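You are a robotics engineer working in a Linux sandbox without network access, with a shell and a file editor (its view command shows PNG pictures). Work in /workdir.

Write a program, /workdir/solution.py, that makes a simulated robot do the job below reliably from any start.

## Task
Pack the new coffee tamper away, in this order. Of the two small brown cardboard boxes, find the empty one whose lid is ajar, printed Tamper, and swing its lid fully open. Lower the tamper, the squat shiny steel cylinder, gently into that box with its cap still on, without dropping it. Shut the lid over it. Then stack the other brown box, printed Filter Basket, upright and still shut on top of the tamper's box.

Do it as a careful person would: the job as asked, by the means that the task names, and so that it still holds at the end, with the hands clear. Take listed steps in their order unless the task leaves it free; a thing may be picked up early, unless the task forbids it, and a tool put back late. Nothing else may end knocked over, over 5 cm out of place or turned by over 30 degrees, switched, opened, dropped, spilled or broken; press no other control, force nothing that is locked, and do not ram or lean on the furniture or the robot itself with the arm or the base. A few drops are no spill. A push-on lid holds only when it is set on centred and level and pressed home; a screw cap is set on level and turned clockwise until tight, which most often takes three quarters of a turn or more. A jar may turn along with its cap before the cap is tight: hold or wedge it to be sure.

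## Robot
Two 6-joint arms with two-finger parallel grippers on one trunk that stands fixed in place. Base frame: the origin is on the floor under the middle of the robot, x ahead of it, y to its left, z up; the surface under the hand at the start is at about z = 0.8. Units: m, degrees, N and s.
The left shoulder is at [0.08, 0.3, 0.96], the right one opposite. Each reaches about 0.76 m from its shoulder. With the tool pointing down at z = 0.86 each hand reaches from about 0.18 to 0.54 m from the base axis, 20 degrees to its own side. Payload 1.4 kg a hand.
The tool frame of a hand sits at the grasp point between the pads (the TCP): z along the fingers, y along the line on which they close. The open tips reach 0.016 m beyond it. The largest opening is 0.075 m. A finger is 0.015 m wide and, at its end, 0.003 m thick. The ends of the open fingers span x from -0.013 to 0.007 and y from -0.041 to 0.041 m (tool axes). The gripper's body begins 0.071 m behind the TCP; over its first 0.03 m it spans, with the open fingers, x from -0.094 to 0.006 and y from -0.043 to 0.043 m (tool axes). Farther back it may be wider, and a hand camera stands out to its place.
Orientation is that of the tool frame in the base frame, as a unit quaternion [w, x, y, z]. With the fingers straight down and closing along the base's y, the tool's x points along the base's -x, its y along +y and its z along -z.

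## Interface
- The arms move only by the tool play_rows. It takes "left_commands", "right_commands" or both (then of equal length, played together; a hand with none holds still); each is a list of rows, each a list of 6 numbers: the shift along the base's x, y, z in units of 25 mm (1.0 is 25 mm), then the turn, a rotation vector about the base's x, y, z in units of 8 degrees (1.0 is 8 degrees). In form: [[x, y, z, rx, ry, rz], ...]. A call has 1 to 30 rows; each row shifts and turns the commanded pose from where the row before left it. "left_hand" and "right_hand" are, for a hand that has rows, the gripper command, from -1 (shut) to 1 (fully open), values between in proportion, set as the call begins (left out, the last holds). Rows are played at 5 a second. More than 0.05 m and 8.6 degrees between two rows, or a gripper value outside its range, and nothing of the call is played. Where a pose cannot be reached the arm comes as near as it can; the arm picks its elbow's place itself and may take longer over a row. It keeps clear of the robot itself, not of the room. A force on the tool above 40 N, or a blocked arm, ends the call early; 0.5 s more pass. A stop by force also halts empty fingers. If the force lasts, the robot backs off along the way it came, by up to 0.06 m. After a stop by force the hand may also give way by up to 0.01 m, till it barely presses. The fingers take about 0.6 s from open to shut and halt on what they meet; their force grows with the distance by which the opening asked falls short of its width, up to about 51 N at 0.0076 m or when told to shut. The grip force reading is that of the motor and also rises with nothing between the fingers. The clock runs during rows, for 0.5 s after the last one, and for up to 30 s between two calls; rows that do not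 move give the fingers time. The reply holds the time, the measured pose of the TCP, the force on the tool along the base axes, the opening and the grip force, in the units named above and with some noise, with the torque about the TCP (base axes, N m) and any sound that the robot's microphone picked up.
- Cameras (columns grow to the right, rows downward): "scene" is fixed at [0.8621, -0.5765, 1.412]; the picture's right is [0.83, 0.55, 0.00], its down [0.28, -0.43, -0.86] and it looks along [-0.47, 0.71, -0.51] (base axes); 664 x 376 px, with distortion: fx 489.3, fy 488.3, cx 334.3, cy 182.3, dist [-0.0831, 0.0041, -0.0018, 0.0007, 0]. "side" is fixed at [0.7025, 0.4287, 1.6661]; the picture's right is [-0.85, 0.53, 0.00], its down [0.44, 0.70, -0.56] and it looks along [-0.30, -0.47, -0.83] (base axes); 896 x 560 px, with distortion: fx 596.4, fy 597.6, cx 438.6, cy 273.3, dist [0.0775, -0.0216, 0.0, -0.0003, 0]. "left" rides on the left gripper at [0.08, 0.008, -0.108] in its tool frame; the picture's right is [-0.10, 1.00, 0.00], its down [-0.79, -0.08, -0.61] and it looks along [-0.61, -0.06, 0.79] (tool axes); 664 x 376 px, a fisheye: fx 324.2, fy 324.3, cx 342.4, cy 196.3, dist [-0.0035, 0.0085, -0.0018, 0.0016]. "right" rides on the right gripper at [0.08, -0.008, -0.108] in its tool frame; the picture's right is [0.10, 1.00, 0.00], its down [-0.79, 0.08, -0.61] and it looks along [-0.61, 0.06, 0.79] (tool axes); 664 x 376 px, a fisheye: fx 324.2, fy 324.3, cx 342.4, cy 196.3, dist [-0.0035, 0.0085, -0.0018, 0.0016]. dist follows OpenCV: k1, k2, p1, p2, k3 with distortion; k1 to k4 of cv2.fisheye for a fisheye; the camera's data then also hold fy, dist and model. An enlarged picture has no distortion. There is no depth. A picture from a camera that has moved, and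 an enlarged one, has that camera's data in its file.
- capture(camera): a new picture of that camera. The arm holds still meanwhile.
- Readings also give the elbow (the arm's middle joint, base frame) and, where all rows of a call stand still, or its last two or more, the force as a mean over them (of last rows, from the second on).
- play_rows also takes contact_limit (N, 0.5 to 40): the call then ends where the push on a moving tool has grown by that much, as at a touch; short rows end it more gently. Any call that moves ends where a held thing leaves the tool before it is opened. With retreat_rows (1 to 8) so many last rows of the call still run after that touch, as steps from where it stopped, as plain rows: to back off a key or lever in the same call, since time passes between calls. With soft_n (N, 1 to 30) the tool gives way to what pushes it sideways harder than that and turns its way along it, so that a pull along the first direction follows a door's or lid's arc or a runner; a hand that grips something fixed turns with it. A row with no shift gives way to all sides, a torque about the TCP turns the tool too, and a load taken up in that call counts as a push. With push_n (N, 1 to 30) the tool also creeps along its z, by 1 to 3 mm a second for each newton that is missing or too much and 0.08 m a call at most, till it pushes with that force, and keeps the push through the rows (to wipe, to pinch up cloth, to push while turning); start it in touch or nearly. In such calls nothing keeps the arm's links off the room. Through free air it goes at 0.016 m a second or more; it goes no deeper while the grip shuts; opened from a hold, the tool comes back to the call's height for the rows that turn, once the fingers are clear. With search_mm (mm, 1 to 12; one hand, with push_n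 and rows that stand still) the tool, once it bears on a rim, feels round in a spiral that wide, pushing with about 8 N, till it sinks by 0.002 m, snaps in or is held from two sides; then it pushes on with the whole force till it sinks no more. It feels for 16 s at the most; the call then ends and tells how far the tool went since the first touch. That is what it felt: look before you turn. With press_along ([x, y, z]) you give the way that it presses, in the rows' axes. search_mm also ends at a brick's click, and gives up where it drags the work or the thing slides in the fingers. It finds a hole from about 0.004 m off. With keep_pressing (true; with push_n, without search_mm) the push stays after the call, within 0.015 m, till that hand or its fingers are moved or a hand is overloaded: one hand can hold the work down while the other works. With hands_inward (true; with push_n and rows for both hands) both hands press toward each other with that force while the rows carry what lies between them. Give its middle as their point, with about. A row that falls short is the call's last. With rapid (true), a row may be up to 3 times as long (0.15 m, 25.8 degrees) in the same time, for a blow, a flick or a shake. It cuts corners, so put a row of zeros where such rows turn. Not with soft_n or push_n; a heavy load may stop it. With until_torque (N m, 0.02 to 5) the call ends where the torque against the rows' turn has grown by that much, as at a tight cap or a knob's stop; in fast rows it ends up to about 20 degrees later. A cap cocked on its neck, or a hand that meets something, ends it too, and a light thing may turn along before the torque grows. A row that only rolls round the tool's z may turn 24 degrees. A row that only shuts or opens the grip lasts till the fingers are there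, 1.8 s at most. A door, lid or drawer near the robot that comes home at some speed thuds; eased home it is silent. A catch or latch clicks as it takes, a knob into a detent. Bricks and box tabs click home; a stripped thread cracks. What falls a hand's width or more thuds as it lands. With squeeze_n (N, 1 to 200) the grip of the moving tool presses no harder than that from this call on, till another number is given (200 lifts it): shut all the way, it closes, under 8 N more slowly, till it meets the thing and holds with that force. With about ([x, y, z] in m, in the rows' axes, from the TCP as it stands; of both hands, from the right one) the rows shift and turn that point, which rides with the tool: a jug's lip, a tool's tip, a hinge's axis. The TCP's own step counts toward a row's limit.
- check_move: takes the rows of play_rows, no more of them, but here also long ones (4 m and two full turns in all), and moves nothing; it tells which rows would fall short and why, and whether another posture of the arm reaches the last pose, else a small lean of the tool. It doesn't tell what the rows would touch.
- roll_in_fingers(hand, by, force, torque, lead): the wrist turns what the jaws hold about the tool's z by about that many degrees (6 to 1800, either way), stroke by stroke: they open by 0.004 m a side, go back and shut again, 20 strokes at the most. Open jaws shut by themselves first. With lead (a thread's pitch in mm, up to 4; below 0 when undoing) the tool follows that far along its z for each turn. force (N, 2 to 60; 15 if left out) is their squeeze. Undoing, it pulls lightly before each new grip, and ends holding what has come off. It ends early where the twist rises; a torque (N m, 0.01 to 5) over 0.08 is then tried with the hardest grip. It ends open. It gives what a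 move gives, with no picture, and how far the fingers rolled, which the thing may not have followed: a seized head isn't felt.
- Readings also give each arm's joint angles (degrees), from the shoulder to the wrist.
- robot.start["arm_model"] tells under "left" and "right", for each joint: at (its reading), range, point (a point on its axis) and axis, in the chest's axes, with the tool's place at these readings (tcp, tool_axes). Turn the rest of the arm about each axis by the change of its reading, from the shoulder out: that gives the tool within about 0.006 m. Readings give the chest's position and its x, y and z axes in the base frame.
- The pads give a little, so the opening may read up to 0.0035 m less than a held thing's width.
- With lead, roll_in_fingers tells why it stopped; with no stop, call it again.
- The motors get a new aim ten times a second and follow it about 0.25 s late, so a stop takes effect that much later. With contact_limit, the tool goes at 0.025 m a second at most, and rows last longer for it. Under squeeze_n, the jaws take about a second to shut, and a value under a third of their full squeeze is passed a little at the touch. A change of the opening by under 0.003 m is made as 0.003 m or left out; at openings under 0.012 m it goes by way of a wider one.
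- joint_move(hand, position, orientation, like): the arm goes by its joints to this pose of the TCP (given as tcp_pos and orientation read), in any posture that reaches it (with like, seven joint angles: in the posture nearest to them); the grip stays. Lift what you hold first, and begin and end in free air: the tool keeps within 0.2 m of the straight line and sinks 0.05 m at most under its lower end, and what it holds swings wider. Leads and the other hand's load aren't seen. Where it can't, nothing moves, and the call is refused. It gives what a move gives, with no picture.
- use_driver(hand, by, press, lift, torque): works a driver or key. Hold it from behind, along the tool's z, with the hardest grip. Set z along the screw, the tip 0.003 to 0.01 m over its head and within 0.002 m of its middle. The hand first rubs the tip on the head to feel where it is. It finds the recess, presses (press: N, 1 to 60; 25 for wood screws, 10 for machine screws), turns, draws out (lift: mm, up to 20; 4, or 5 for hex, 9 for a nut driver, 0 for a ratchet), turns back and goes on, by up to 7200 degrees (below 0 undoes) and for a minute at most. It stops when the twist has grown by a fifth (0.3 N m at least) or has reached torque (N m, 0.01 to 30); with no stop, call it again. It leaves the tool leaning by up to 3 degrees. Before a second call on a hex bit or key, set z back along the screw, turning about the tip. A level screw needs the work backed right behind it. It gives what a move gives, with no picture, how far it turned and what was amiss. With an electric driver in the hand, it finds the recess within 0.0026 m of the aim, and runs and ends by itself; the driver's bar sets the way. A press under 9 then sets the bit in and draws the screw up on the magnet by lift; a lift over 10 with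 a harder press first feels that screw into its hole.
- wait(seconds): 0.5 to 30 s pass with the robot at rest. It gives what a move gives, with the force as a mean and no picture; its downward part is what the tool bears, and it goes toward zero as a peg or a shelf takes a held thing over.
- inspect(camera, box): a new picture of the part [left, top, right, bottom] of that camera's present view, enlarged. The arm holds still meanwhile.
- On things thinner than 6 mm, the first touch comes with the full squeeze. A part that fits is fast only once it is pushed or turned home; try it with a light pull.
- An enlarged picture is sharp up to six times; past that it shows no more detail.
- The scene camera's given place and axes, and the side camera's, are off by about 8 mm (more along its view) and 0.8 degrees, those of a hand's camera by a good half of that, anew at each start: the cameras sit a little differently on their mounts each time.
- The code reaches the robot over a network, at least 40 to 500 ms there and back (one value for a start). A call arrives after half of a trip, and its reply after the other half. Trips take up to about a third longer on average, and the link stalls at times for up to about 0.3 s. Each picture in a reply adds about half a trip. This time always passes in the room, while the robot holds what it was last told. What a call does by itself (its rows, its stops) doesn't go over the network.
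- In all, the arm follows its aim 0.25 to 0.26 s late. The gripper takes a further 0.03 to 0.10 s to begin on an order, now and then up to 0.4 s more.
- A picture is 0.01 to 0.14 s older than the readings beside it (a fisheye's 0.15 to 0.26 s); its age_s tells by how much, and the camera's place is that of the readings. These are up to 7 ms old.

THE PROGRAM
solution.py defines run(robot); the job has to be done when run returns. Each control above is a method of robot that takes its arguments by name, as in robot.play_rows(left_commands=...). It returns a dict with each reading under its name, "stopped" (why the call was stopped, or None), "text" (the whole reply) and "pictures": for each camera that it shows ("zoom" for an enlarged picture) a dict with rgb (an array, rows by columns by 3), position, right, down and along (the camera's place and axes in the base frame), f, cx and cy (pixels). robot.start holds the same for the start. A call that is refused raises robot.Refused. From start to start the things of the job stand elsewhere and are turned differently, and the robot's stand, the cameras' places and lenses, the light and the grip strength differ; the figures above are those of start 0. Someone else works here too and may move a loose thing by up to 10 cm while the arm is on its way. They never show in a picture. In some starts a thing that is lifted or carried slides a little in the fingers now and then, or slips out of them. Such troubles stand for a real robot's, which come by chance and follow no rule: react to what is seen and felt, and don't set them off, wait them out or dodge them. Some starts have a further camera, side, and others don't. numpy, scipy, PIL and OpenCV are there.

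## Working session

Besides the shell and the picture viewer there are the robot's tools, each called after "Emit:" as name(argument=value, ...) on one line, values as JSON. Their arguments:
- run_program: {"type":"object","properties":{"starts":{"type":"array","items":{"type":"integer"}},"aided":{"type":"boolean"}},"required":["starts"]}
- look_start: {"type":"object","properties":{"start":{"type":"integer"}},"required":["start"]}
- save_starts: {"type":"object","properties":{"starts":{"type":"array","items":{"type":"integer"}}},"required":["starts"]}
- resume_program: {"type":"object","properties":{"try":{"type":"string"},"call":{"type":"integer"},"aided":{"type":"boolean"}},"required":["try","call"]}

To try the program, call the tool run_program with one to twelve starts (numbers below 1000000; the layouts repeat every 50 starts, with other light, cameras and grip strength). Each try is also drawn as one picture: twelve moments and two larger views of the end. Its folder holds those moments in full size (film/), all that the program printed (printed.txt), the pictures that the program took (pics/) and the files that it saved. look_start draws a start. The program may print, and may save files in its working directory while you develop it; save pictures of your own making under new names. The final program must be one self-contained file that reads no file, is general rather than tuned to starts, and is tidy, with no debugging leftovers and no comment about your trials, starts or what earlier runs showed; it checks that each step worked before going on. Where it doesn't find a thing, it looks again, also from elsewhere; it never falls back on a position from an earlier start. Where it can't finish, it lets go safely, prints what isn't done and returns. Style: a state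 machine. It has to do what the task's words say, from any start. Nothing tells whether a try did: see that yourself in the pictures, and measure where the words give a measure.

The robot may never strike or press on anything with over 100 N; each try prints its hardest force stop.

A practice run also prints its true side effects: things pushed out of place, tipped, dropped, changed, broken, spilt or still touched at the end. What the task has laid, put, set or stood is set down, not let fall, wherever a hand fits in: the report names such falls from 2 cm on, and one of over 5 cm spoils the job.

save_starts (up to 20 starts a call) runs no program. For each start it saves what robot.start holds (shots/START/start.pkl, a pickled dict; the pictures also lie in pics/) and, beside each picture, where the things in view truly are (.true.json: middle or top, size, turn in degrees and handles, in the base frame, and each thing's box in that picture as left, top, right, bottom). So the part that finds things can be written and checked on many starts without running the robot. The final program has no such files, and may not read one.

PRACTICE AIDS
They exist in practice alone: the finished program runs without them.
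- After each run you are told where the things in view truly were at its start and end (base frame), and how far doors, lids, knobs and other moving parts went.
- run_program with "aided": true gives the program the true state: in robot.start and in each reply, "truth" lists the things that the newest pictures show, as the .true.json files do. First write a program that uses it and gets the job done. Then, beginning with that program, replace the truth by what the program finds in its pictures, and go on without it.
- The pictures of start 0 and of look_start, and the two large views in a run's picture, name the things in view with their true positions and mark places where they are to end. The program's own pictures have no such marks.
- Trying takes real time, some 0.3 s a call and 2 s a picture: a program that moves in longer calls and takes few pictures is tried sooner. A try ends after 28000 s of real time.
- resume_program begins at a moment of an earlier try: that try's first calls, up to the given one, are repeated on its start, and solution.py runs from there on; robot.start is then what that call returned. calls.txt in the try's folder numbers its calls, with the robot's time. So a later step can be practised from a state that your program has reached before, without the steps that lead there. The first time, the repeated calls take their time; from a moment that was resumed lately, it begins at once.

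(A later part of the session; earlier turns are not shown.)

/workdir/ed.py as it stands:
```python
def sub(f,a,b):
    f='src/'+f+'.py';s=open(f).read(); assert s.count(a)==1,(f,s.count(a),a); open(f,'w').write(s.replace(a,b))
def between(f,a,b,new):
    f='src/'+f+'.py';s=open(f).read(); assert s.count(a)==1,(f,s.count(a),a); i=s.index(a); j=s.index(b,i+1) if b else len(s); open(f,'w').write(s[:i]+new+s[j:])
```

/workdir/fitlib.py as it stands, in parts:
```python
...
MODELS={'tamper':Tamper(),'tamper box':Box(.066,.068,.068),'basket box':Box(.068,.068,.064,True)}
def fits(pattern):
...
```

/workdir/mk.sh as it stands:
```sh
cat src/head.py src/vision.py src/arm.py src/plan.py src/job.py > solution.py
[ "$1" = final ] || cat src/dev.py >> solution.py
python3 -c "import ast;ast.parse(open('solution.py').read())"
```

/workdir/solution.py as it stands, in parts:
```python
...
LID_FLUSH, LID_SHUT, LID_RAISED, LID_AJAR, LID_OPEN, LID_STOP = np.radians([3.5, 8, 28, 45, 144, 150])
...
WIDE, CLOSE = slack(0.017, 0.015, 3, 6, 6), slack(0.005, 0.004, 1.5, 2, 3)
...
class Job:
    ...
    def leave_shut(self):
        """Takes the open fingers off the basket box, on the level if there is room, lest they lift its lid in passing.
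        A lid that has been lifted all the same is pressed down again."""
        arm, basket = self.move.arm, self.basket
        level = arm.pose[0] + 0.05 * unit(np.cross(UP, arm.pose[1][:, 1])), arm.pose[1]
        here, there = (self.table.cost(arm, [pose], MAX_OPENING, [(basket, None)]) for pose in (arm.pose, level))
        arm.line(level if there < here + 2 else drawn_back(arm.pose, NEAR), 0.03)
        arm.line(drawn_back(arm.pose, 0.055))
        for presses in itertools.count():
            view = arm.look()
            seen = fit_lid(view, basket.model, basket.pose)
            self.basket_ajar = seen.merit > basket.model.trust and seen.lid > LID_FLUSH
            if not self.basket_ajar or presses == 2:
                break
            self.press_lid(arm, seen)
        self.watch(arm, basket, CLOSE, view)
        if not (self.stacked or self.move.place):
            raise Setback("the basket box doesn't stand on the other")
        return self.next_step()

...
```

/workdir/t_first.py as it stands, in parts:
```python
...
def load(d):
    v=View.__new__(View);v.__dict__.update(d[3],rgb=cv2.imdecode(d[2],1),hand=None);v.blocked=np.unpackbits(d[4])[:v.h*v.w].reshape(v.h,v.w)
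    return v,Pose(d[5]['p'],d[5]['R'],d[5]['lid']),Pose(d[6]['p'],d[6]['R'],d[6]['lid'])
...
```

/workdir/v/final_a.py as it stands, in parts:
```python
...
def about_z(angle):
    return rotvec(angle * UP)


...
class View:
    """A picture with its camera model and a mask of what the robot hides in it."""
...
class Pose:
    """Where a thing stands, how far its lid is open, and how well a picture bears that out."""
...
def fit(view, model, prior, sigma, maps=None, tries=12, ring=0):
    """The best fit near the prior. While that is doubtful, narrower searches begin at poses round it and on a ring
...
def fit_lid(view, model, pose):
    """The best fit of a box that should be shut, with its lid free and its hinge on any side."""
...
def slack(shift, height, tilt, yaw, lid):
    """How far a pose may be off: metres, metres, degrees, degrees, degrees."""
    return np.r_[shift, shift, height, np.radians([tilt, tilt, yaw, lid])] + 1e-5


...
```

Emit:
run_program(starts=[318,319,320,321,322,323,324,325,326,327,328,329])

```text
start 318: the program ran to its end; ended at 389 s after 197 calls; force stops 0; side effects: none; picture: runs/036_start318/film.png
truly, at the start (base frame, m): tamper box lid middle [0.506, -0.195, 0.894], turned to 44.3 degrees (shut 0.0, open 150.0); coffee tamper middle [0.701, 0.008, 0.845], turned -70.0 degrees; tamper box middle [0.509, -0.191, 0.834], turned -35.0 degrees; basket box middle [0.717, 0.189, 0.832], turned -91.0 degrees; tamping mat middle [0.61, -0.38, 0.803], turned -86.0 degrees; espresso cup middle [0.575, 0.46, 0.828], turned 180.0 degrees; espresso cup middle [0.59, 0.55, 0.828], turned 110.0 degrees; basket box lid middle [0.721, 0.189, 0.864], turned to -0.0 degrees (shut 0.0, open 150.0); milk pitcher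 middle [0.701, 0.435, 0.847], turned 60.0 degrees; kitchen scale middle [0.63, -0.61, 0.809], turned -90.0 degrees; kitchen scale tare button middle [0.544, -0.665, 0.819], slid to -0.0 (shut 0.0, open 0.002); bubble wrap middle [0.694, 0.031, 0.803], its own corners [[0.645, 0.128, 0.809], [0.647, -0.067, 0.809], [0.753, -0.07, 0.803], [0.745, 0.129, 0.803]], 100% lying open; teaspoon middle [0.765, -0.41, 0.807], turned -10.0 degrees; tamper cap middle [0.701, 0.008, 0.818], turned -70.0 degrees; sugar bowl middle [0.79, -0.495, 0.82], turned -90.0 degrees
truly, at the end (base frame, m): tamper box lid middle [0.511, -0.188, 0.868], turned to -0.0 degrees (shut 0.0, open 150.0); tamper box middle [0.509, -0.192, 0.834], turned -35.0 degrees; basket box middle [0.512, -0.196, 0.901], turned -126.0 degrees; basket box lid middle [0.515, -0.198, 0.934], turned to -0.0 degrees (shut 0.0, open 150.0); espresso cup middle [0.575, 0.46, 0.828], turned 180.0 degrees; espresso cup middle [0.59, 0.55, 0.828], turned 110.0 degrees; tamping mat middle [0.61, -0.38, 0.803], turned -86.0 degrees; kitchen scale tare button middle [0.544, -0.665, 0.819], slid to -0.0 (shut 0.0, open 0.002)
truly, parts that move: tamper box lid turns from 0 (shut) to 150 (open) degrees: 44.3 at the start, -0 to 150 on the way, -0 at the end; basket box lid turns from 0 (shut) to 150 (open) degrees: -0 at the start, -0 to 0.1 on the way, -0 at the end; kitchen scale tare button slides from 0 (shut) to 2 (open) mm: -0 at the start, -0 to -0 on the way, -0 at the end; steam wand turns from 0 (shut) to 55 (open) degrees: -0 at the start, -0 to -0 on the way, -0 at the end
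The tamper is packed, its box is shut, and the basket box stands on it.
Not done: the basket box's lid still looks ajar.

start 319: the program ran to its end; ended at 471 s after 216 calls; force stops 0; side effects: none; picture: runs/036_start319/film.png
truly, at the start (base frame, m): tamper box lid middle [0.595, -0.146, 0.894], turned to 44.3 degrees (shut 0.0, open 150.0); coffee tamper middle [0.701, 0.008, 0.845], turned -70.0 degrees; tamper box middle [0.6, -0.146, 0.834], turned -85.0 degrees; basket box middle [0.728, 0.259, 0.832], turned 82.0 degrees; tamping mat middle [0.61, -0.38, 0.803], turned -86.0 degrees; espresso cup middle [0.575, 0.46, 0.828], turned 180.0 degrees; espresso cup middle [0.59, 0.55, 0.828], turned 110.0 degrees; basket box lid middle [0.724, 0.26, 0.864], turned to -0.0 degrees (shut 0.0, open 150.0); milk pitcher middle [0.701, 0.435, 0.847], turned 60.0 degrees; kitchen scale middle [0.63, -0.61, 0.809], turned -90.0 degrees; kitchen scale tare button middle [0.544, -0.665, 0.819], slid to -0.0 (shut 0.0, open 0.002); bubble wrap middle [0.694, 0.031, 0.803], its own corners [[0.645, 0.128, 0.809], [0.647, -0.067, 0.809], [0.753, -0.07, 0.803], [0.745, 0.129, 0.803]], 100% lying open; teaspoon middle [0.765, -0.41, 0.807], turned -10.0 degrees; tamper cap middle [0.701, 0.008, 0.818], turned -70.0 degrees; sugar bowl middle [0.79, -0.495, 0.82], turned -90.0 degrees
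truly, at the end (base frame, m): tamper box lid middle [0.603, -0.146, 0.868], turned to -0.0 degrees (shut 0.0, open 150.0); tamper box middle [0.598, -0.147, 0.834], turned -86.0 degrees; basket box middle [0.594, -0.147, 0.901], turned 6.0 degrees; espresso cup middle [0.575, 0.46, 0.828], turned 180.0 degrees; espresso cup middle [0.59, 0.55, 0.828], turned 110.0 degrees; tamping mat middle [0.61, -0.38, 0.803], turned -86.0 degrees
truly, parts that move: tamper box lid turns from 0 (shut) to 150 (open) degrees: 44.3 at the start, -0 to 150 on the way, -0 at the end; basket box lid turns from 0 (shut) to 150 (open) degrees: -0 at the start, -0 to -0 on the way, -0 at the end; kitchen scale tare button slides from 0 (shut) to 2 (open) mm: -0 at the start, -0 to -0 on the way, -0 at the end; steam wand turns from 0 (shut) to 55 (open) degrees: -0 at the start, -0 to -0 on the way, -0 at the end; brew lever turns from 0 (shut) to 62 (open) degrees: -0 at the start, -0 to -0 on the way, -0 at the end; steam knob turns from 0 (shut) to 120 (open) degrees: 0 at the start, 0 to 0 on the way, 0 at the end
The tamper is packed, its box is shut, and the basket box stands on it.

start 320: the program ran to its end; ended at 297 s after 161 calls; force stops 0; side effects: none; picture: runs/036_start320/film.png
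truly, at the start (base frame, m): tamper box lid middle [0.387, -0.093, 0.894], turned to 44.3 degrees (shut 0.0, open 150.0); coffee tamper middle [0.701, 0.008, 0.845], turned -70.0 degrees; tamper box middle [0.388, -0.088, 0.834], turned -7.0 degrees; basket box middle [0.659, 0.231, 0.832], turned 4.0 degrees; tamping mat middle [0.61, -0.38, 0.803], turned -86.0 degrees; espresso cup middle [0.575, 0.46, 0.828], turned 180.0 degrees; basket box lid middle [0.659, 0.235, 0.864], turned to -0.0 degrees (shut 0.0, open 150.0); espresso cup middle [0.59, 0.55, 0.828], turned 110.0 degrees; milk pitcher middle [0.701, 0.435, 0.847], turned 60.0 degrees; kitchen scale middle [0.63, -0.61, 0.809], turned -90.0 degrees; kitchen scale tare button middle [0.544, -0.665, 0.819], slid to -0.0 (shut 0.0, open 0.002); bubble wrap middle [0.694, 0.031, 0.803], its own corners [[0.645, 0.128, 0.809], [0.647, -0.067, 0.809], [0.753, -0.07, 0.803], [0.745, 0.129, 0.803]], 100% lying open; teaspoon middle [0.765, -0.41, 0.807], turned -10.0 degrees; tamper cap middle [0.701, 0.008, 0.818], turned -70.0 degrees; sugar bowl middle [0.79, -0.495, 0.82], turned -90.0 degrees
truly, at the end (base frame, m): tamper box lid middle [0.39, -0.086, 0.868], turned to -0.0 degrees (shut 0.0, open 150.0); tamper box middle [0.389, -0.09, 0.834], turned -9.0 degrees; basket box middle [0.391, -0.091, 0.901], turned -10.0 degrees; basket box lid middle [0.392, -0.086, 0.934], turned to -0.0 degrees (shut 0.0, open 150.0); espresso cup middle [0.575, 0.46, 0.828], turned 180.0 degrees; espresso cup middle [0.59, 0.55, 0.828], turned 110.0 degrees; tamping mat middle [0.61, -0.38, 0.803], turned -86.0 degrees; kitchen scale tare button middle [0.544, -0.665, 0.819], slid to -0.0 (shut 0.0, open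 0.002)
truly, parts that move: tamper box lid turns from 0 (shut) to 150 (open) degrees: 44.3 at the start, -0 to 150 on the way, -0 at the end; basket box lid turns from 0 (shut) to 150 (open) degrees: -0 at the start, -0 to -0 on the way, -0 at the end; kitchen scale tare button slides from 0 (shut) to 2 (open) mm: -0 at the start, -0 to -0 on the way, -0 at the end; steam wand turns from 0 (shut) to 55 (open) degrees: -0 at the start, -0 to -0 on the way, -0 at the end
The tamper is packed, its box is shut, and the basket box stands on it.

start 321: the program ran to its end; ended at 449 s after 206 calls; force stops 0; side effects: none; picture: runs/036_start321/film.png
truly, at the start (base frame, m): tamper box lid middle [0.592, -0.213, 0.894], turned to 44.3 degrees (shut 0.0, open 150.0); coffee tamper middle [0.701, 0.008, 0.845], turned -70.0 degrees; tamper box middle [0.587, -0.212, 0.834], turned 78.0 degrees; basket box middle [0.521, 0.272, 0.832], turned 156.0 degrees; basket box lid middle [0.519, 0.268, 0.864], turned to -0.0 degrees (shut 0.0, open 150.0); tamping mat middle [0.61, -0.38, 0.803], turned -86.0 degrees; espresso cup middle [0.575, 0.46, 0.828], turned 180.0 degrees; espresso cup middle [0.59, 0.55, 0.828], turned 110.0 degrees; milk pitcher middle [0.701, 0.435, 0.847], turned 60.0 degrees; kitchen scale middle [0.63, -0.61, 0.809], turned -90.0 degrees; kitchen scale tare button middle [0.544, -0.665, 0.819], slid to -0.0 (shut 0.0, open 0.002); bubble wrap middle [0.694, 0.031, 0.803], its own corners [[0.645, 0.128, 0.809], [0.647, -0.067, 0.809], [0.753, -0.07, 0.803], [0.745, 0.129, 0.803]], 100% lying open; teaspoon middle [0.765, -0.41, 0.807], turned -10.0 degrees; tamper cap middle [0.701, 0.008, 0.818], turned -70.0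 degrees; sugar bowl middle [0.79, -0.495, 0.82], turned -90.0 degrees
truly, at the end (base frame, m): tamper box lid middle [0.587, -0.212, 0.868], turned to -0.0 degrees (shut 0.0, open 150.0); tamper box middle [0.591, -0.213, 0.834], turned 76.0 degrees; basket box middle [0.588, -0.214, 0.901], turned 76.0 degrees; espresso cup middle [0.575, 0.46, 0.828], turned 180.0 degrees; basket box lid middle [0.584, -0.213, 0.934], turned to -0.0 degrees (shut 0.0, open 150.0); espresso cup middle [0.59, 0.55, 0.828], turned 110.0 degrees; tamping mat middle [0.61, -0.38, 0.803], turned -86.0 degrees
truly, parts that move: tamper box lid turns from 0 (shut) to 150 (open) degrees: 44.3 at the start, -0 to 150 on the way, -0 at the end; basket box lid turns from 0 (shut) to 150 (open) degrees: -0 at the start, -0 to 0.1 on the way, -0 at the end; kitchen scale tare button slides from 0 (shut) to 2 (open) mm: -0 at the start, -0 to -0 on the way, -0 at the end; brew lever turns from 0 (shut) to 62 (open) degrees: -0 at the start, -0 to -0 on the way, -0 at the end
The tamper is packed, its box is shut, and the basket box stands on it.

start 322: the program ran to its end; ended at 432 s after 223 calls; force stops 0; side effects: none; picture: runs/036_start322/film.png
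truly, at the start (base frame, m): tamper box lid middle [0.568, -0.207, 0.894], turned to 44.3 degrees (shut 0.0, open 150.0); coffee tamper middle [0.651, -0.042, 0.845], turned -70.0 degrees; tamper box middle [0.563, -0.207, 0.834], turned 92.0 degrees; basket box middle [0.672, 0.157, 0.832], turned 140.0 degrees; espresso cup middle [0.525, 0.41, 0.828], turned 180.0 degrees; tamping mat middle [0.56, -0.43, 0.803], turned -86.0 degrees; espresso cup middle [0.54, 0.5, 0.828], turned 110.0 degrees; milk pitcher middle [0.651, 0.385, 0.847], turned 60.0 degrees; basket box lid middle [0.669, 0.154, 0.864], turned to -0.0 degrees (shut 0.0, open 150.0); tamper cap middle [0.651, -0.042, 0.818], turned -70.0 degrees; bubble wrap middle [0.644, -0.019, 0.803], its own corners [[0.595, 0.078, 0.809], [0.597, -0.117, 0.809], [0.703, -0.12, 0.803], [0.695, 0.079, 0.803]], 100% lying open; teaspoon middle [0.715, -0.46, 0.807], turned -10.0 degrees; brew lever middle [0.597, 0.62, 1.048], turned to -0.0 degrees (shut 0.0, open 62.0); kitchen scale middle [0.58, -0.66, 0.809], turned -90.0 degrees; sugar bowl middle [0.74, -0.545, 0.82], turned -90.0 degrees; kitchen scale tare button middle [0.494, -0.715, 0.819], slid to -0.0 (shut 0.0, open 0.002)
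truly, at the end (base frame, m): tamper box lid middle [0.562, -0.205, 0.868], turned to -0.0 degrees (shut 0.0, open 150.0); tamper box middle [0.567, -0.205, 0.834], turned 90.0 degrees; basket box middle [0.565, -0.208, 0.901], turned 88.0 degrees; espresso cup middle [0.525, 0.41, 0.828], turned 180.0 degrees; espresso cup middle [0.54, 0.5, 0.828], turned 110.0 degrees; tamping mat middle [0.56, -0.43, 0.803], turned -86.0 degrees; basket box lid middle [0.561, -0.208, 0.934], turned to -0.0 degrees (shut 0.0, open 150.0); brew lever middle [0.597, 0.62, 1.048], turned to -0.0 degrees (shut 0.0, open 62.0); milk pitcher middle [0.651, 0.385, 0.847], turned 60.0 degrees
truly, parts that move: tamper box lid turns from 0 (shut) to 150 (open) degrees: 44.3 at the start, -0 to 150 on the way, -0 at the end; basket box lid turns from 0 (shut) to 150 (open) degrees: -0 at the start, -0 to 0.1 on the way, -0 at the end; brew lever turns from 0 (shut) to 62 (open) degrees: -0 at the start, -0 to -0 on the way, -0 at the end; kitchen scale tare button slides from 0 (shut) to 2 (open) mm: -0 at the start, -0 to -0 on the way, -0 at the end; steam wand turns from 0 (shut) to 55 (open) degrees: -0 at the start, -0 to -0 on the way, -0 at the end; steam knob turns from 0 (shut) to 120 (open) degrees: 0 at the start, 0 to 0 on the way, 0 at the end
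The tamper is packed, its box is shut, and the basket box stands on it.

start 323: the program ran to its end; ended at 364 s after 173 calls; force stops 0; side effects: none; picture: runs/036_start323/film.png
truly, at the start (base frame, m): tamper box lid middle [0.428, -0.11, 0.894], turned to 44.3 degrees (shut 0.0, open 150.0); coffee tamper middle [0.751, 0.058, 0.845], turned -70.0 degrees; tamper box middle [0.423, -0.113, 0.834], turned 118.0 degrees; basket box middle [0.72, 0.351, 0.832], turned 70.0 degrees; tamping mat middle [0.66, -0.33, 0.803], turned -86.0 degrees; espresso cup middle [0.625, 0.51, 0.828], turned 180.0 degrees; basket box lid middle [0.716, 0.353, 0.864], turned to -0.0 degrees (shut 0.0, open 150.0); kitchen scale tare button middle [0.594, -0.615, 0.819], slid to -0.0 (shut 0.0, open 0.002); espresso cup middle [0.64, 0.6, 0.828], turned 110.0 degrees; kitchen scale middle [0.68, -0.56, 0.809], turned -90.0 degrees; milk pitcher middle [0.751, 0.485, 0.847], turned 60.0 degrees; bubble wrap middle [0.744, 0.081, 0.803], its own corners [[0.695, 0.178, 0.809], [0.697, -0.017, 0.809], [0.803, -0.02, 0.803], [0.795, 0.179, 0.803]], 100% lying open; tamper cap middle [0.751, 0.058, 0.818], turned -70.0 degrees
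truly, at the end (base frame, m): tamper box lid middle [0.427, -0.113, 0.868], turned to -0.0 degrees (shut 0.0, open 150.0); tamper box middle [0.431, -0.11, 0.834], turned 118.0 degrees; basket box middle [0.432, -0.111, 0.901], turned 27.0 degrees; basket box lid middle [0.43, -0.107, 0.934], turned to -0.0 degrees (shut 0.0, open 150.0); right table drawer middle [0.524, -0.4, 0.707], slid to 0.0 (shut 0.0, open 0.28); espresso cup middle [0.625, 0.51, 0.828], turned 180.0 degrees
truly, parts that move: tamper box lid turns from 0 (shut) to 150 (open) degrees: 44.3 at the start, -0 to 150 on the way, -0 at the end; basket box lid turns from 0 (shut) to 150 (open) degrees: -0 at the start, -0 to 0.1 on the way, -0 at the end; kitchen scale tare button slides from 0 (shut) to 2 (open) mm: -0 at the start, -0 to -0 on the way, -0 at the end; brew lever turns from 0 (shut) to 62 (open) degrees: -0 at the start, -0 to -0 on the way, -0 at the end; steam wand turns from 0 (shut) to 55 (open) degrees: -0 at the start, -0 to -0 on the way, -0 at the end; steam knob turns from 0 (shut) to 120 (open) degrees: 0 at the start, 0 to 0 on the way, 0 at the end; right table drawer slides from 0 (shut) to 280 (open) mm: 0 at the start, 0 to 0 on the way, 0 at the end
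The tamper is packed, its box is shut, and the basket box stands on it.

start 324: the program ran to its end; ended at 319 s after 172 calls; force stops 0; side effects: none; picture: runs/036_start324/film.png
truly, at the start (base frame, m): tamper box lid middle [0.391, -0.162, 0.894], turned to 44.3 degrees (shut 0.0, open 150.0); coffee tamper middle [0.701, -0.092, 0.845], turned -70.0 degrees; tamper box middle [0.387, -0.166, 0.834], turned 136.0 degrees; basket box middle [0.646, 0.138, 0.832], turned 163.0 degrees; espresso cup middle [0.575, 0.36, 0.828], turned 180.0 degrees; espresso cup middle [0.59, 0.45, 0.828], turned 110.0 degrees; tamping mat middle [0.61, -0.48, 0.803], turned -86.0 degrees; basket box lid middle [0.645, 0.134, 0.864], turned to -0.0 degrees (shut 0.0, open 150.0); milk pitcher middle [0.701, 0.335, 0.847], turned 60.0 degrees; tamper cap middle [0.701, -0.092, 0.818], turned -70.0 degrees; bubble wrap middle [0.694, -0.069, 0.803], its own corners [[0.645, 0.028, 0.809], [0.647, -0.167, 0.809], [0.753, -0.17, 0.803], [0.745, 0.029, 0.803]], 100% lying open; brew lever middle [0.647, 0.57, 1.048], turned to -0.0 degrees (shut 0.0, open 62.0); teaspoon middle [0.765, -0.51, 0.807], turned -10.0 degrees
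truly, at the end (base frame, m): tamper box lid middle [0.386, -0.167, 0.868], turned to -0.0 degrees (shut 0.0, open 150.0); tamper box middle [0.389, -0.164, 0.834], turned 135.0 degrees; basket box middle [0.391, -0.168, 0.901], turned 132.0 degrees; basket box lid middle [0.388, -0.171, 0.934], turned to -0.0 degrees (shut 0.0, open 150.0); espresso cup middle [0.575, 0.36, 0.828], turned 180.0 degrees; espresso cup middle [0.59, 0.45, 0.828], turned 110.0 degrees; tamping mat middle [0.61, -0.48, 0.803], turned -86.0 degrees; brew lever middle [0.647, 0.57, 1.048], turned to -0.0 degrees (shut 0.0, open 62.0)
truly, parts that move: tamper box lid turns from 0 (shut) to 150 (open) degrees: 44.3 at the start, -0 to 150 on the way, -0 at the end; basket box lid turns from 0 (shut) to 150 (open) degrees: -0 at the start, -0 to 0.1 on the way, -0 at the end; brew lever turns from 0 (shut) to 62 (open) degrees: -0 at the start, -0 to -0 on the way, -0 at the end; steam wand turns from 0 (shut) to 55 (open) degrees: -0 at the start, -0 to -0 on the way, -0 at the end
The tamper is packed, its box is shut, and the basket box stands on it.

start 325: the program ran to its end; ended at 291 s after 159 calls; force stops 0; side effects: none; picture: runs/036_start325/film.png
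truly, at the start (base frame, m): tamper box lid middle [0.375, -0.153, 0.894], turned to 44.3 degrees (shut 0.0, open 150.0); coffee tamper middle [0.701, 0.058, 0.845], turned -70.0 degrees; tamper box middle [0.374, -0.158, 0.834], turned 170.0 degrees; basket box middle [0.558, 0.294, 0.832], turned 144.0 degrees; basket box lid middle [0.555, 0.29, 0.864], turned to -0.0 degrees (shut 0.0, open 150.0); tamping mat middle [0.61, -0.33, 0.803], turned -86.0 degrees; espresso cup middle [0.575, 0.51, 0.828], turned 180.0 degrees; kitchen scale tare button middle [0.544, -0.615, 0.819], slid to -0.0 (shut 0.0, open 0.002); espresso cup middle [0.59, 0.6, 0.828], turned 110.0 degrees; kitchen scale middle [0.63, -0.56, 0.809], turned -90.0 degrees; milk pitcher middle [0.701, 0.485, 0.847], turned 60.0 degrees; bubble wrap middle [0.694, 0.081, 0.803], its own corners [[0.645, 0.178, 0.809], [0.647, -0.017, 0.809], [0.753, -0.02, 0.803], [0.745, 0.179, 0.803]], 100% lying open; tamper cap middle [0.701, 0.058, 0.818], turned -70.0 degrees; teaspoon middle [0.765, -0.36, 0.807], turned -10.0 degrees; sugar bowl middle [0.79, -0.445, 0.82], turned -90.0 degrees
truly, at the end (base frame, m): tamper box lid middle [0.376, -0.158, 0.868], turned to -0.0 degrees (shut 0.0, open 150.0); tamper box middle [0.376, -0.154, 0.834], turned 171.0 degrees; basket box middle [0.374, -0.152, 0.901], turned 79.0 degrees; basket box lid middle [0.37, -0.152, 0.933], turned to -0.0 degrees (shut 0.0, open 150.0); espresso cup middle [0.575, 0.51, 0.828], turned 180.0 degrees; kitchen scale tare button middle [0.544, -0.615, 0.819], slid to -0.0 (shut 0.0, open 0.002); tamping mat middle [0.61, -0.33, 0.803], turned -86.0 degrees; espresso cup middle [0.59, 0.6, 0.828], turned 110.0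 degrees
truly, parts that move: tamper box lid turns from 0 (shut) to 150 (open) degrees: 44.3 at the start, -0 to 150 on the way, -0 at the end; basket box lid turns from 0 (shut) to 150 (open) degrees: -0 at the start, -0 to -0 on the way, -0 at the end; kitchen scale tare button slides from 0 (shut) to 2 (open) mm: -0 at the start, -0 to -0 on the way, -0 at the end; brew lever turns from 0 (shut) to 62 (open) degrees: -0 at the start, -0 to -0 on the way, -0 at the end
The tamper is packed, its box is shut, and the basket box stands on it.

start 326: the program ran to its end; ended at 453 s after 231 calls; force stops 0; side effects: none; picture: runs/036_start326/film.png
truly, at the start (base frame, m): tamper box lid middle [0.554, -0.162, 0.894], turned to 44.3 degrees (shut 0.0, open 150.0); coffee tamper middle [0.651, 0.058, 0.845], turned -70.0 degrees; tamper box middle [0.555, -0.157, 0.834], turned -13.0 degrees; basket box middle [0.528, 0.29, 0.832], turned -75.0 degrees; basket box lid middle [0.532, 0.291, 0.864], turned to -0.0 degrees (shut 0.0, open 150.0); tamping mat middle [0.56, -0.33, 0.803], turned -86.0 degrees; espresso cup middle [0.525, 0.51, 0.828], turned 180.0 degrees; kitchen scale middle [0.58, -0.56, 0.809], turned -90.0 degrees; milk pitcher middle [0.651, 0.485, 0.847], turned 60.0 degrees; kitchen scale tare button middle [0.494, -0.615, 0.819], slid to -0.0 (shut 0.0, open 0.002); espresso cup middle [0.54, 0.6, 0.828], turned 110.0 degrees; bubble wrap middle [0.644, 0.081, 0.803], its own corners [[0.595, 0.178, 0.809], [0.597, -0.017, 0.809], [0.703, -0.02, 0.803], [0.695, 0.179, 0.803]], 100% lying open; teaspoon middle [0.715, -0.36, 0.807], turned -10.0 degrees; tamper cap middle [0.651, 0.058, 0.818], turned -70.0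 degrees; sugar bowl middle [0.74, -0.445, 0.82], turned -90.0 degrees; latte cup middle [0.756, 0.071, 0.839], turned -90.0 degrees
truly, at the end (base frame, m): tamper box lid middle [0.557, -0.153, 0.868], turned to -0.0 degrees (shut 0.0, open 150.0); tamper box middle [0.556, -0.157, 0.834], turned -13.0 degrees; basket box middle [0.558, -0.16, 0.901], turned 168.0 degrees; kitchen scale tare button middle [0.494, -0.615, 0.819], slid to -0.0 (shut 0.0, open 0.002); tamping mat middle [0.56, -0.33, 0.803], turned -86.0 degrees; basket box lid middle [0.557, -0.165, 0.934], turned to -0.0 degrees (shut 0.0, open 150.0); kitchen scale middle [0.58, -0.56, 0.809], turned -90.0 degrees
truly, parts that move: tamper box lid turns from 0 (shut) to 150 (open) degrees: 44.3 at the start, -0 to 150 on the way, -0 at the end; basket box lid turns from 0 (shut) to 150 (open) degrees: -0 at the start, -0 to 0.1 on the way, -0 at the end; kitchen scale tare button slides from 0 (shut) to 2 (open) mm: -0 at the start, -0 to -0 on the way, -0 at the end
The tamper is packed, its box is shut, and the basket box stands on it.

start 327: the program ran to its end; ended at 412 s after 197 calls; force stops 0; side effects: none; picture: runs/036_start327/film.png
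truly, at the start (base frame, m): tamper box lid middle [0.446, -0.068, 0.894], turned to 44.3 degrees (shut 0.0, open 150.0); coffee tamper middle [0.651, -0.042, 0.845], turned -70.0 degrees; tamper box middle [0.45, -0.071, 0.834], turned -127.0 degrees; basket box middle [0.713, 0.216, 0.832], turned 137.0 degrees; espresso cup middle [0.525, 0.41, 0.828], turned 180.0 degrees; tamping mat middle [0.56, -0.43, 0.803], turned -86.0 degrees; espresso cup middle [0.54, 0.5, 0.828], turned 110.0 degrees; milk pitcher middle [0.651, 0.385, 0.847], turned 60.0 degrees; basket box lid middle [0.71, 0.213, 0.864], turned to -0.0 degrees (shut 0.0, open 150.0); tamper cap middle [0.651, -0.042, 0.818], turned -70.0 degrees; bubble wrap middle [0.644, -0.019, 0.803], its own corners [[0.595, 0.078, 0.809], [0.597, -0.117, 0.809], [0.703, -0.12, 0.803], [0.695, 0.079, 0.803]], 100% lying open; teaspoon middle [0.715, -0.46, 0.807], turned -10.0 degrees; brew lever middle [0.597, 0.62, 1.048], turned to -0.0 degrees (shut 0.0, open 62.0); kitchen scale middle [0.58, -0.66, 0.809], turned -90.0 degrees; sugar bowl middle [0.74, -0.545, 0.82], turned -90.0 degrees; kitchen scale tare button middle [0.494, -0.715, 0.819], slid to -0.0 (shut 0.0, open 0.002)
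truly, at the end (base frame, m): tamper box lid middle [0.454, -0.072, 0.868], turned to -0.0 degrees (shut 0.0, open 150.0); tamper box middle [0.45, -0.07, 0.834], turned -125.0 degrees; basket box middle [0.451, -0.074, 0.901], turned 142.0 degrees; espresso cup middle [0.525, 0.41, 0.828], turned 180.0 degrees; espresso cup middle [0.54, 0.5, 0.828], turned 110.0 degrees; tamping mat middle [0.56, -0.43, 0.803], turned -86.0 degrees; basket box lid middle [0.448, -0.077, 0.934], turned to -0.0 degrees (shut 0.0, open 150.0); brew lever middle [0.597, 0.62, 1.048], turned to -0.0 degrees (shut 0.0, open 62.0)
truly, parts that move: tamper box lid turns from 0 (shut) to 150 (open) degrees: 44.3 at the start, -0 to 150 on the way, -0 at the end; basket box lid turns from 0 (shut) to 150 (open) degrees: -0 at the start, -0 to 0.1 on the way, -0 at the end; brew lever turns from 0 (shut) to 62 (open) degrees: -0 at the start, -0 to -0 on the way, -0 at the end; kitchen scale tare button slides from 0 (shut) to 2 (open) mm: -0 at the start, -0 to -0 on the way, -0 at the end; steam wand turns from 0 (shut) to 55 (open) degrees: -0 at the start, -0 to -0 on the way, -0 at the end; steam knob turns from 0 (shut) to 120 (open) degrees: 0 at the start, 0 to 0 on the way, 0 at the end
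The tamper is packed, its box is shut, and the basket box stands on it.

start 328: the program ran to its end; ended at 376 s after 208 calls; force stops 0; side effects: none; picture: runs/036_start328/film.png
truly, at the start (base frame, m): tamper box lid middle [0.529, -0.19, 0.894], turned to 44.3 degrees (shut 0.0, open 150.0); coffee tamper middle [0.651, -0.042, 0.845], turned -70.0 degrees; tamper box middle [0.524, -0.19, 0.834], turned 87.0 degrees; basket box middle [0.666, 0.247, 0.832], turned 24.0 degrees; espresso cup middle [0.525, 0.41, 0.828], turned 180.0 degrees; tamping mat middle [0.56, -0.43, 0.803], turned -86.0 degrees; espresso cup middle [0.54, 0.5, 0.828], turned 110.0 degrees; basket box lid middle [0.664, 0.251, 0.864], turned to -0.0 degrees (shut 0.0, open 150.0); milk pitcher middle [0.651, 0.385, 0.847], turned 60.0 degrees; tamper cap middle [0.651, -0.042, 0.818], turned -70.0 degrees; bubble wrap middle [0.644, -0.019, 0.803], its own corners [[0.595, 0.078, 0.809], [0.597, -0.117, 0.809], [0.703, -0.12, 0.803], [0.695, 0.079, 0.803]], 100% lying open; teaspoon middle [0.715, -0.46, 0.807], turned -10.0 degrees; brew lever middle [0.597, 0.62, 1.048], turned to -0.0 degrees (shut 0.0, open 62.0); kitchen scale middle [0.58, -0.66, 0.809], turned -90.0 degrees; sugar bowl middle [0.74, -0.545, 0.82], turned -90.0 degrees; kitchen scale tare button middle [0.494, -0.715, 0.819], slid to -0.0 (shut 0.0, open 0.002)
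truly, at the end (base frame, m): tamper box lid middle [0.527, -0.19, 0.868], turned to -0.0 degrees (shut 0.0, open 150.0); tamper box middle [0.531, -0.19, 0.834], turned 87.0 degrees; basket box middle [0.537, -0.192, 0.901], turned -95.0 degrees; espresso cup middle [0.525, 0.41, 0.828], turned 180.0 degrees; espresso cup middle [0.54, 0.5, 0.828], turned 110.0 degrees; tamping mat middle [0.56, -0.43, 0.803], turned -86.0 degrees; basket box lid middle [0.542, -0.193, 0.934], turned to -0.0 degrees (shut 0.0, open 150.0); brew lever middle [0.597, 0.62, 1.048], turned to -0.0 degrees (shut 0.0, open 62.0)
truly, parts that move: tamper box lid turns from 0 (shut) to 150 (open) degrees: 44.3 at the start, -0 to 150 on the way, -0 at the end; basket box lid turns from 0 (shut) to 150 (open) degrees: -0 at the start, -0 to -0 on the way, -0 at the end; brew lever turns from 0 (shut) to 62 (open) degrees: -0 at the start, -0 to -0 on the way, -0 at the end; kitchen scale tare button slides from 0 (shut) to 2 (open) mm: -0 at the start, -0 to -0 on the way, -0 at the end; steam wand turns from 0 (shut) to 55 (open) degrees: -0 at the start, -0 to -0 on the way, -0 at the end; steam knob turns from 0 (shut) to 120 (open) degrees: 0 at the start, 0 to 0 on the way, 0 at the end
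The tamper is packed, its box is shut, and the basket box stands on it.

start 329: the program ran to its end; ended at 342 s after 187 calls; force stops 0; side effects: none; picture: runs/036_start329/film.png
truly, at the start (base frame, m): tamper box lid middle [0.433, -0.182, 0.894], turned to 44.3 degrees (shut 0.0, open 150.0); coffee tamper middle [0.701, 0.008, 0.845], turned -70.0 degrees; tamper box middle [0.428, -0.184, 0.834], turned 117.0 degrees; basket box middle [0.658, 0.22, 0.832], turned 135.0 degrees; tamping mat middle [0.61, -0.38, 0.803], turned -86.0 degrees; espresso cup middle [0.575, 0.46, 0.828], turned 180.0 degrees; basket box lid middle [0.655, 0.217, 0.864], turned to -0.0 degrees (shut 0.0, open 150.0); espresso cup middle [0.59, 0.55, 0.828], turned 110.0 degrees; milk pitcher middle [0.701, 0.435, 0.847], turned 60.0 degrees; kitchen scale middle [0.63, -0.61, 0.809], turned -90.0 degrees; kitchen scale tare button middle [0.544, -0.665, 0.819], slid to -0.0 (shut 0.0, open 0.002); bubble wrap middle [0.694, 0.031, 0.803], its own corners [[0.645, 0.128, 0.809], [0.647, -0.067, 0.809], [0.753, -0.07, 0.803], [0.745, 0.129, 0.803]], 100% lying open; teaspoon middle [0.765, -0.41, 0.807], turned -10.0 degrees; tamper cap middle [0.701, 0.008, 0.818], turned -70.0 degrees; sugar bowl middle [0.79, -0.495, 0.82], turned -90.0 degrees
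truly, at the end (base frame, m): tamper box lid middle [0.428, -0.185, 0.868], turned to -0.0 degrees (shut 0.0, open 150.0); tamper box middle [0.431, -0.183, 0.834], turned 118.0 degrees; basket box middle [0.435, -0.189, 0.901], turned 119.0 degrees; basket box lid middle [0.431, -0.191, 0.934], turned to -0.0 degrees (shut 0.0, open 150.0); espresso cup middle [0.575, 0.46, 0.828], turned 180.0 degrees; espresso cup middle [0.59, 0.55, 0.828], turned 110.0 degrees; tamping mat middle [0.61, -0.38, 0.803], turned -86.0 degrees; kitchen scale tare button middle [0.544, -0.665, 0.819], slid to -0.0 (shut 0.0, open 0.002)
truly, parts that move: tamper box lid turns from 0 (shut) to 150 (open) degrees: 44.3 at the start, -0 to 150 on the way, -0 at the end; basket box lid turns from 0 (shut) to 150 (open) degrees: -0 at the start, -0 to -0 on the way, -0 at the end; kitchen scale tare button slides from 0 (shut) to 2 (open) mm: -0 at the start, -0 to -0 on the way, -0 at the end; steam wand turns from 0 (shut) to 55 (open) degrees: -0 at the start, -0 to -0 on the way, -0 at the end; brew lever turns from 0 (shut) to 62 (open) degrees: -0 at the start, -0 to -0 on the way, -0 at the end
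The tamper is packed, its box is shut, and the basket box stands on it.
```

```bash
cd /workdir && cat runs/036_start318/printed.txt | head; tail -42 runs/036_start318/calls.txt | cut -c1-70 | grep -v play_rows; ls runs/036_start318/pics | grep png | tail -8; ls runs/036_start318/film; for r in runs/036*; do echo -n "$(wc -l < $r/printed.txt) "; done
```

```text
The tamper is packed, its box is shut, and the basket box stands on it.
Not done: the basket box's lid still looks ajar.
162 308.5 s capture
178 344.4 s capture
194 380.7 s capture
196 388.2 s capture
197 388.5 s inspect
176_left.png
180_left.png
182_left.png
195_left.png
213_left.png
231_left.png
234_side.png
235_zoom.png
00_0s.png
01_23s.png
02_42s.png
03_65s.png
04_95s.png
05_114s.png
06_146s.png
07_174s.png
08_218s.png
09_279s.png
10_328s.png
11_389s.png
2 1 1 1 1 1 1 1 1 1 1 1 
```

View /workdir/runs/036_start318/film.png

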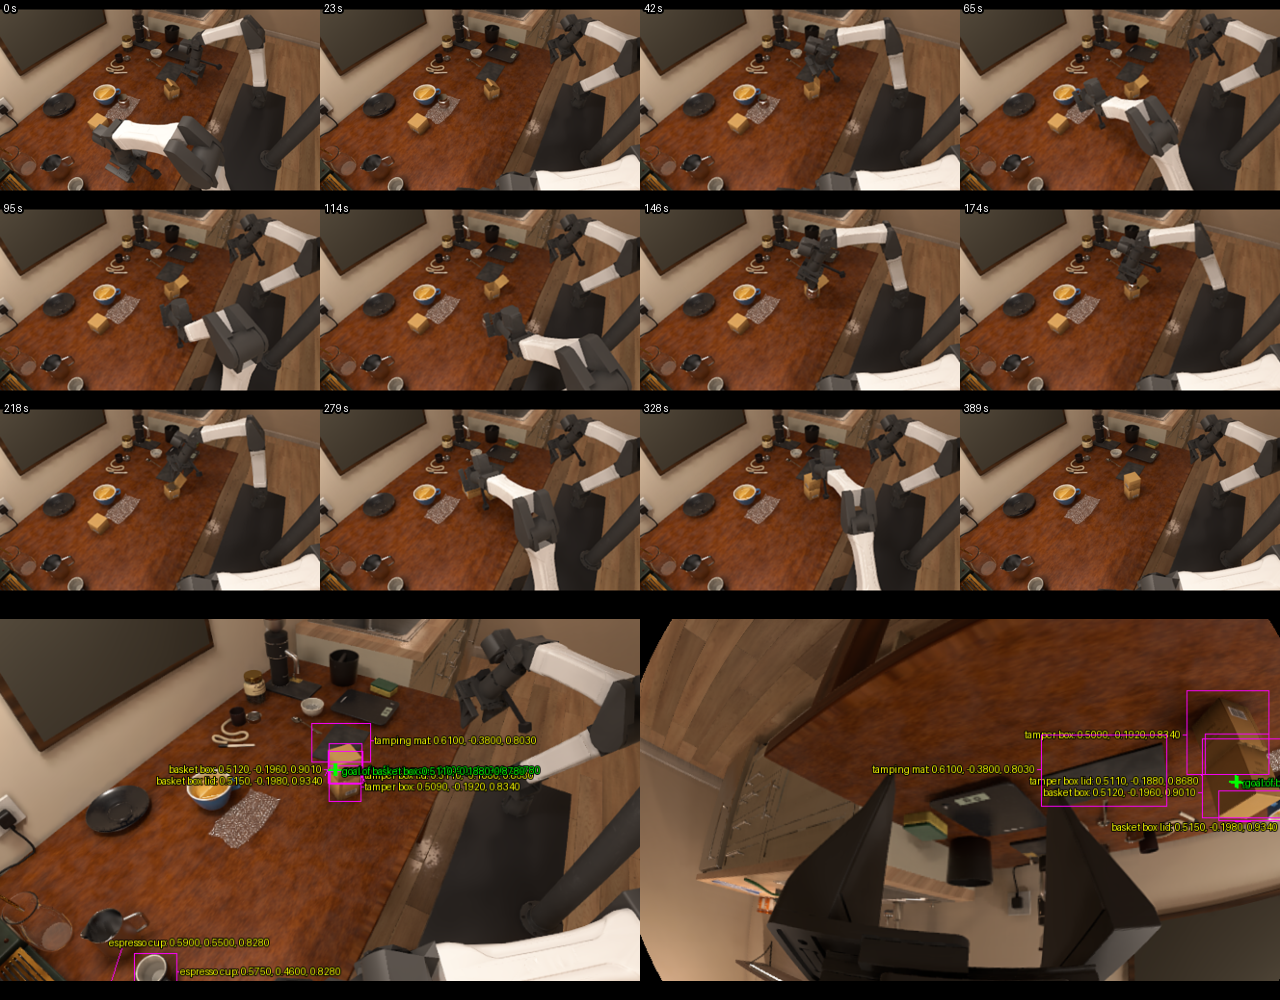

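```bash
cd /workdir && cat > t_ajar2.py <<'E'
from fitlib import *
B=MODELS['basket box']
END={318:(.512,-.196,-126),319:(.594,-.147,6),320:(.391,-.091,-10),321:(.588,-.214,76),322:(.565,-.208,88),323:(.432,-.111,27),324:(.391,-.168,132),325:(.374,-.152,79),326:(.558,-.16,168),327:(.451,-.074,142),328:(.537,-.192,-95),329:(.435,-.189,119)}
def rep(tag,v,p):
    sh=fit(v,B,p,slack(.005,.004,1.5,2,3));o=fit_lid(v,B,p)
    print(tag,'shut %.2f open %.2f lid %.1f'%(sh.merit,o.merit,np.degrees(o.lid)))
for s,(x,y,w) in END.items():
    fs=[f for f in sorted(glob.glob('runs/036_start%d/pics/*.png'%s)) if 'left' in f or 'right' in f]
    for fn in fs[-3 if s==318 else -1:]:
        v=View(dict(json.load(open(fn[:-4]+'.json')),rgb=cv2.imread(fn)[:,:,::-1].copy()))
        p=fit(v,B,Pose([x,y,.869],about_z(np.radians(w))),slack(.017,.015,3,6,6))
        rep(s,v,Pose(p.p,p.R))
for pat in ('runs/032_start156','runs/034_start165'):
    L=[(v,p) for r,i,f,c,v,p in fits(pat) if f['name']=='basket box' and p.p[2]>.85 and v.fisheye]
    v,p=L[-1];rep(pat,v,Pose(p.p,p.R))
E
python3 t_ajar2.py
```

```text
318 shut 0.89 open 0.90 lid 4.0
318 shut 0.90 open 0.88 lid 4.9
318 shut 0.89 open 0.88 lid 5.1
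319 shut 0.73 open 0.75 lid 5.8
320 shut 0.81 open 0.76 lid -1.1
321 shut 0.85 open 0.83 lid 5.5
322 shut 0.87 open 0.85 lid 2.8
323 shut 0.84 open 0.75 lid -1.2
324 shut 0.90 open 0.81 lid -1.0
325 shut 0.72 open 0.69 lid -0.6
326 shut 0.80 open 0.83 lid -0.7
327 shut 0.85 open 0.76 lid 2.7
328 shut 0.82 open 0.79 lid 2.0
329 shut 0.83 open 0.84 lid 6.0
runs/032_start156 shut 0.76 open 0.84 lid 6.5
runs/034_start165 shut 0.80 open 0.79 lid 3.6
```

```bash
cd /workdir && python3 - <<'E'
from ed import *
sub('job','''            seen = fit_lid(view, basket.model, basket.pose)
            self.basket_ajar = seen.merit > basket.model.trust and seen.lid > LID_FLUSH
''','''            seen, shut = fit_lid(view, basket.model, basket.pose), fit(view, basket.model, basket.pose, CLOSE)
            self.basket_ajar = seen.lid > LID_FLUSH and seen.merit > max(shut.merit + 0.04, basket.model.trust)
''')
E
sh mk.sh final && cp solution.py v/final_b.py && awk 'length>120' solution.py; tail -5 solution.py
```

```text
        arm.set_fingers(opening)


def run(robot):
    Job(robot).run()
```

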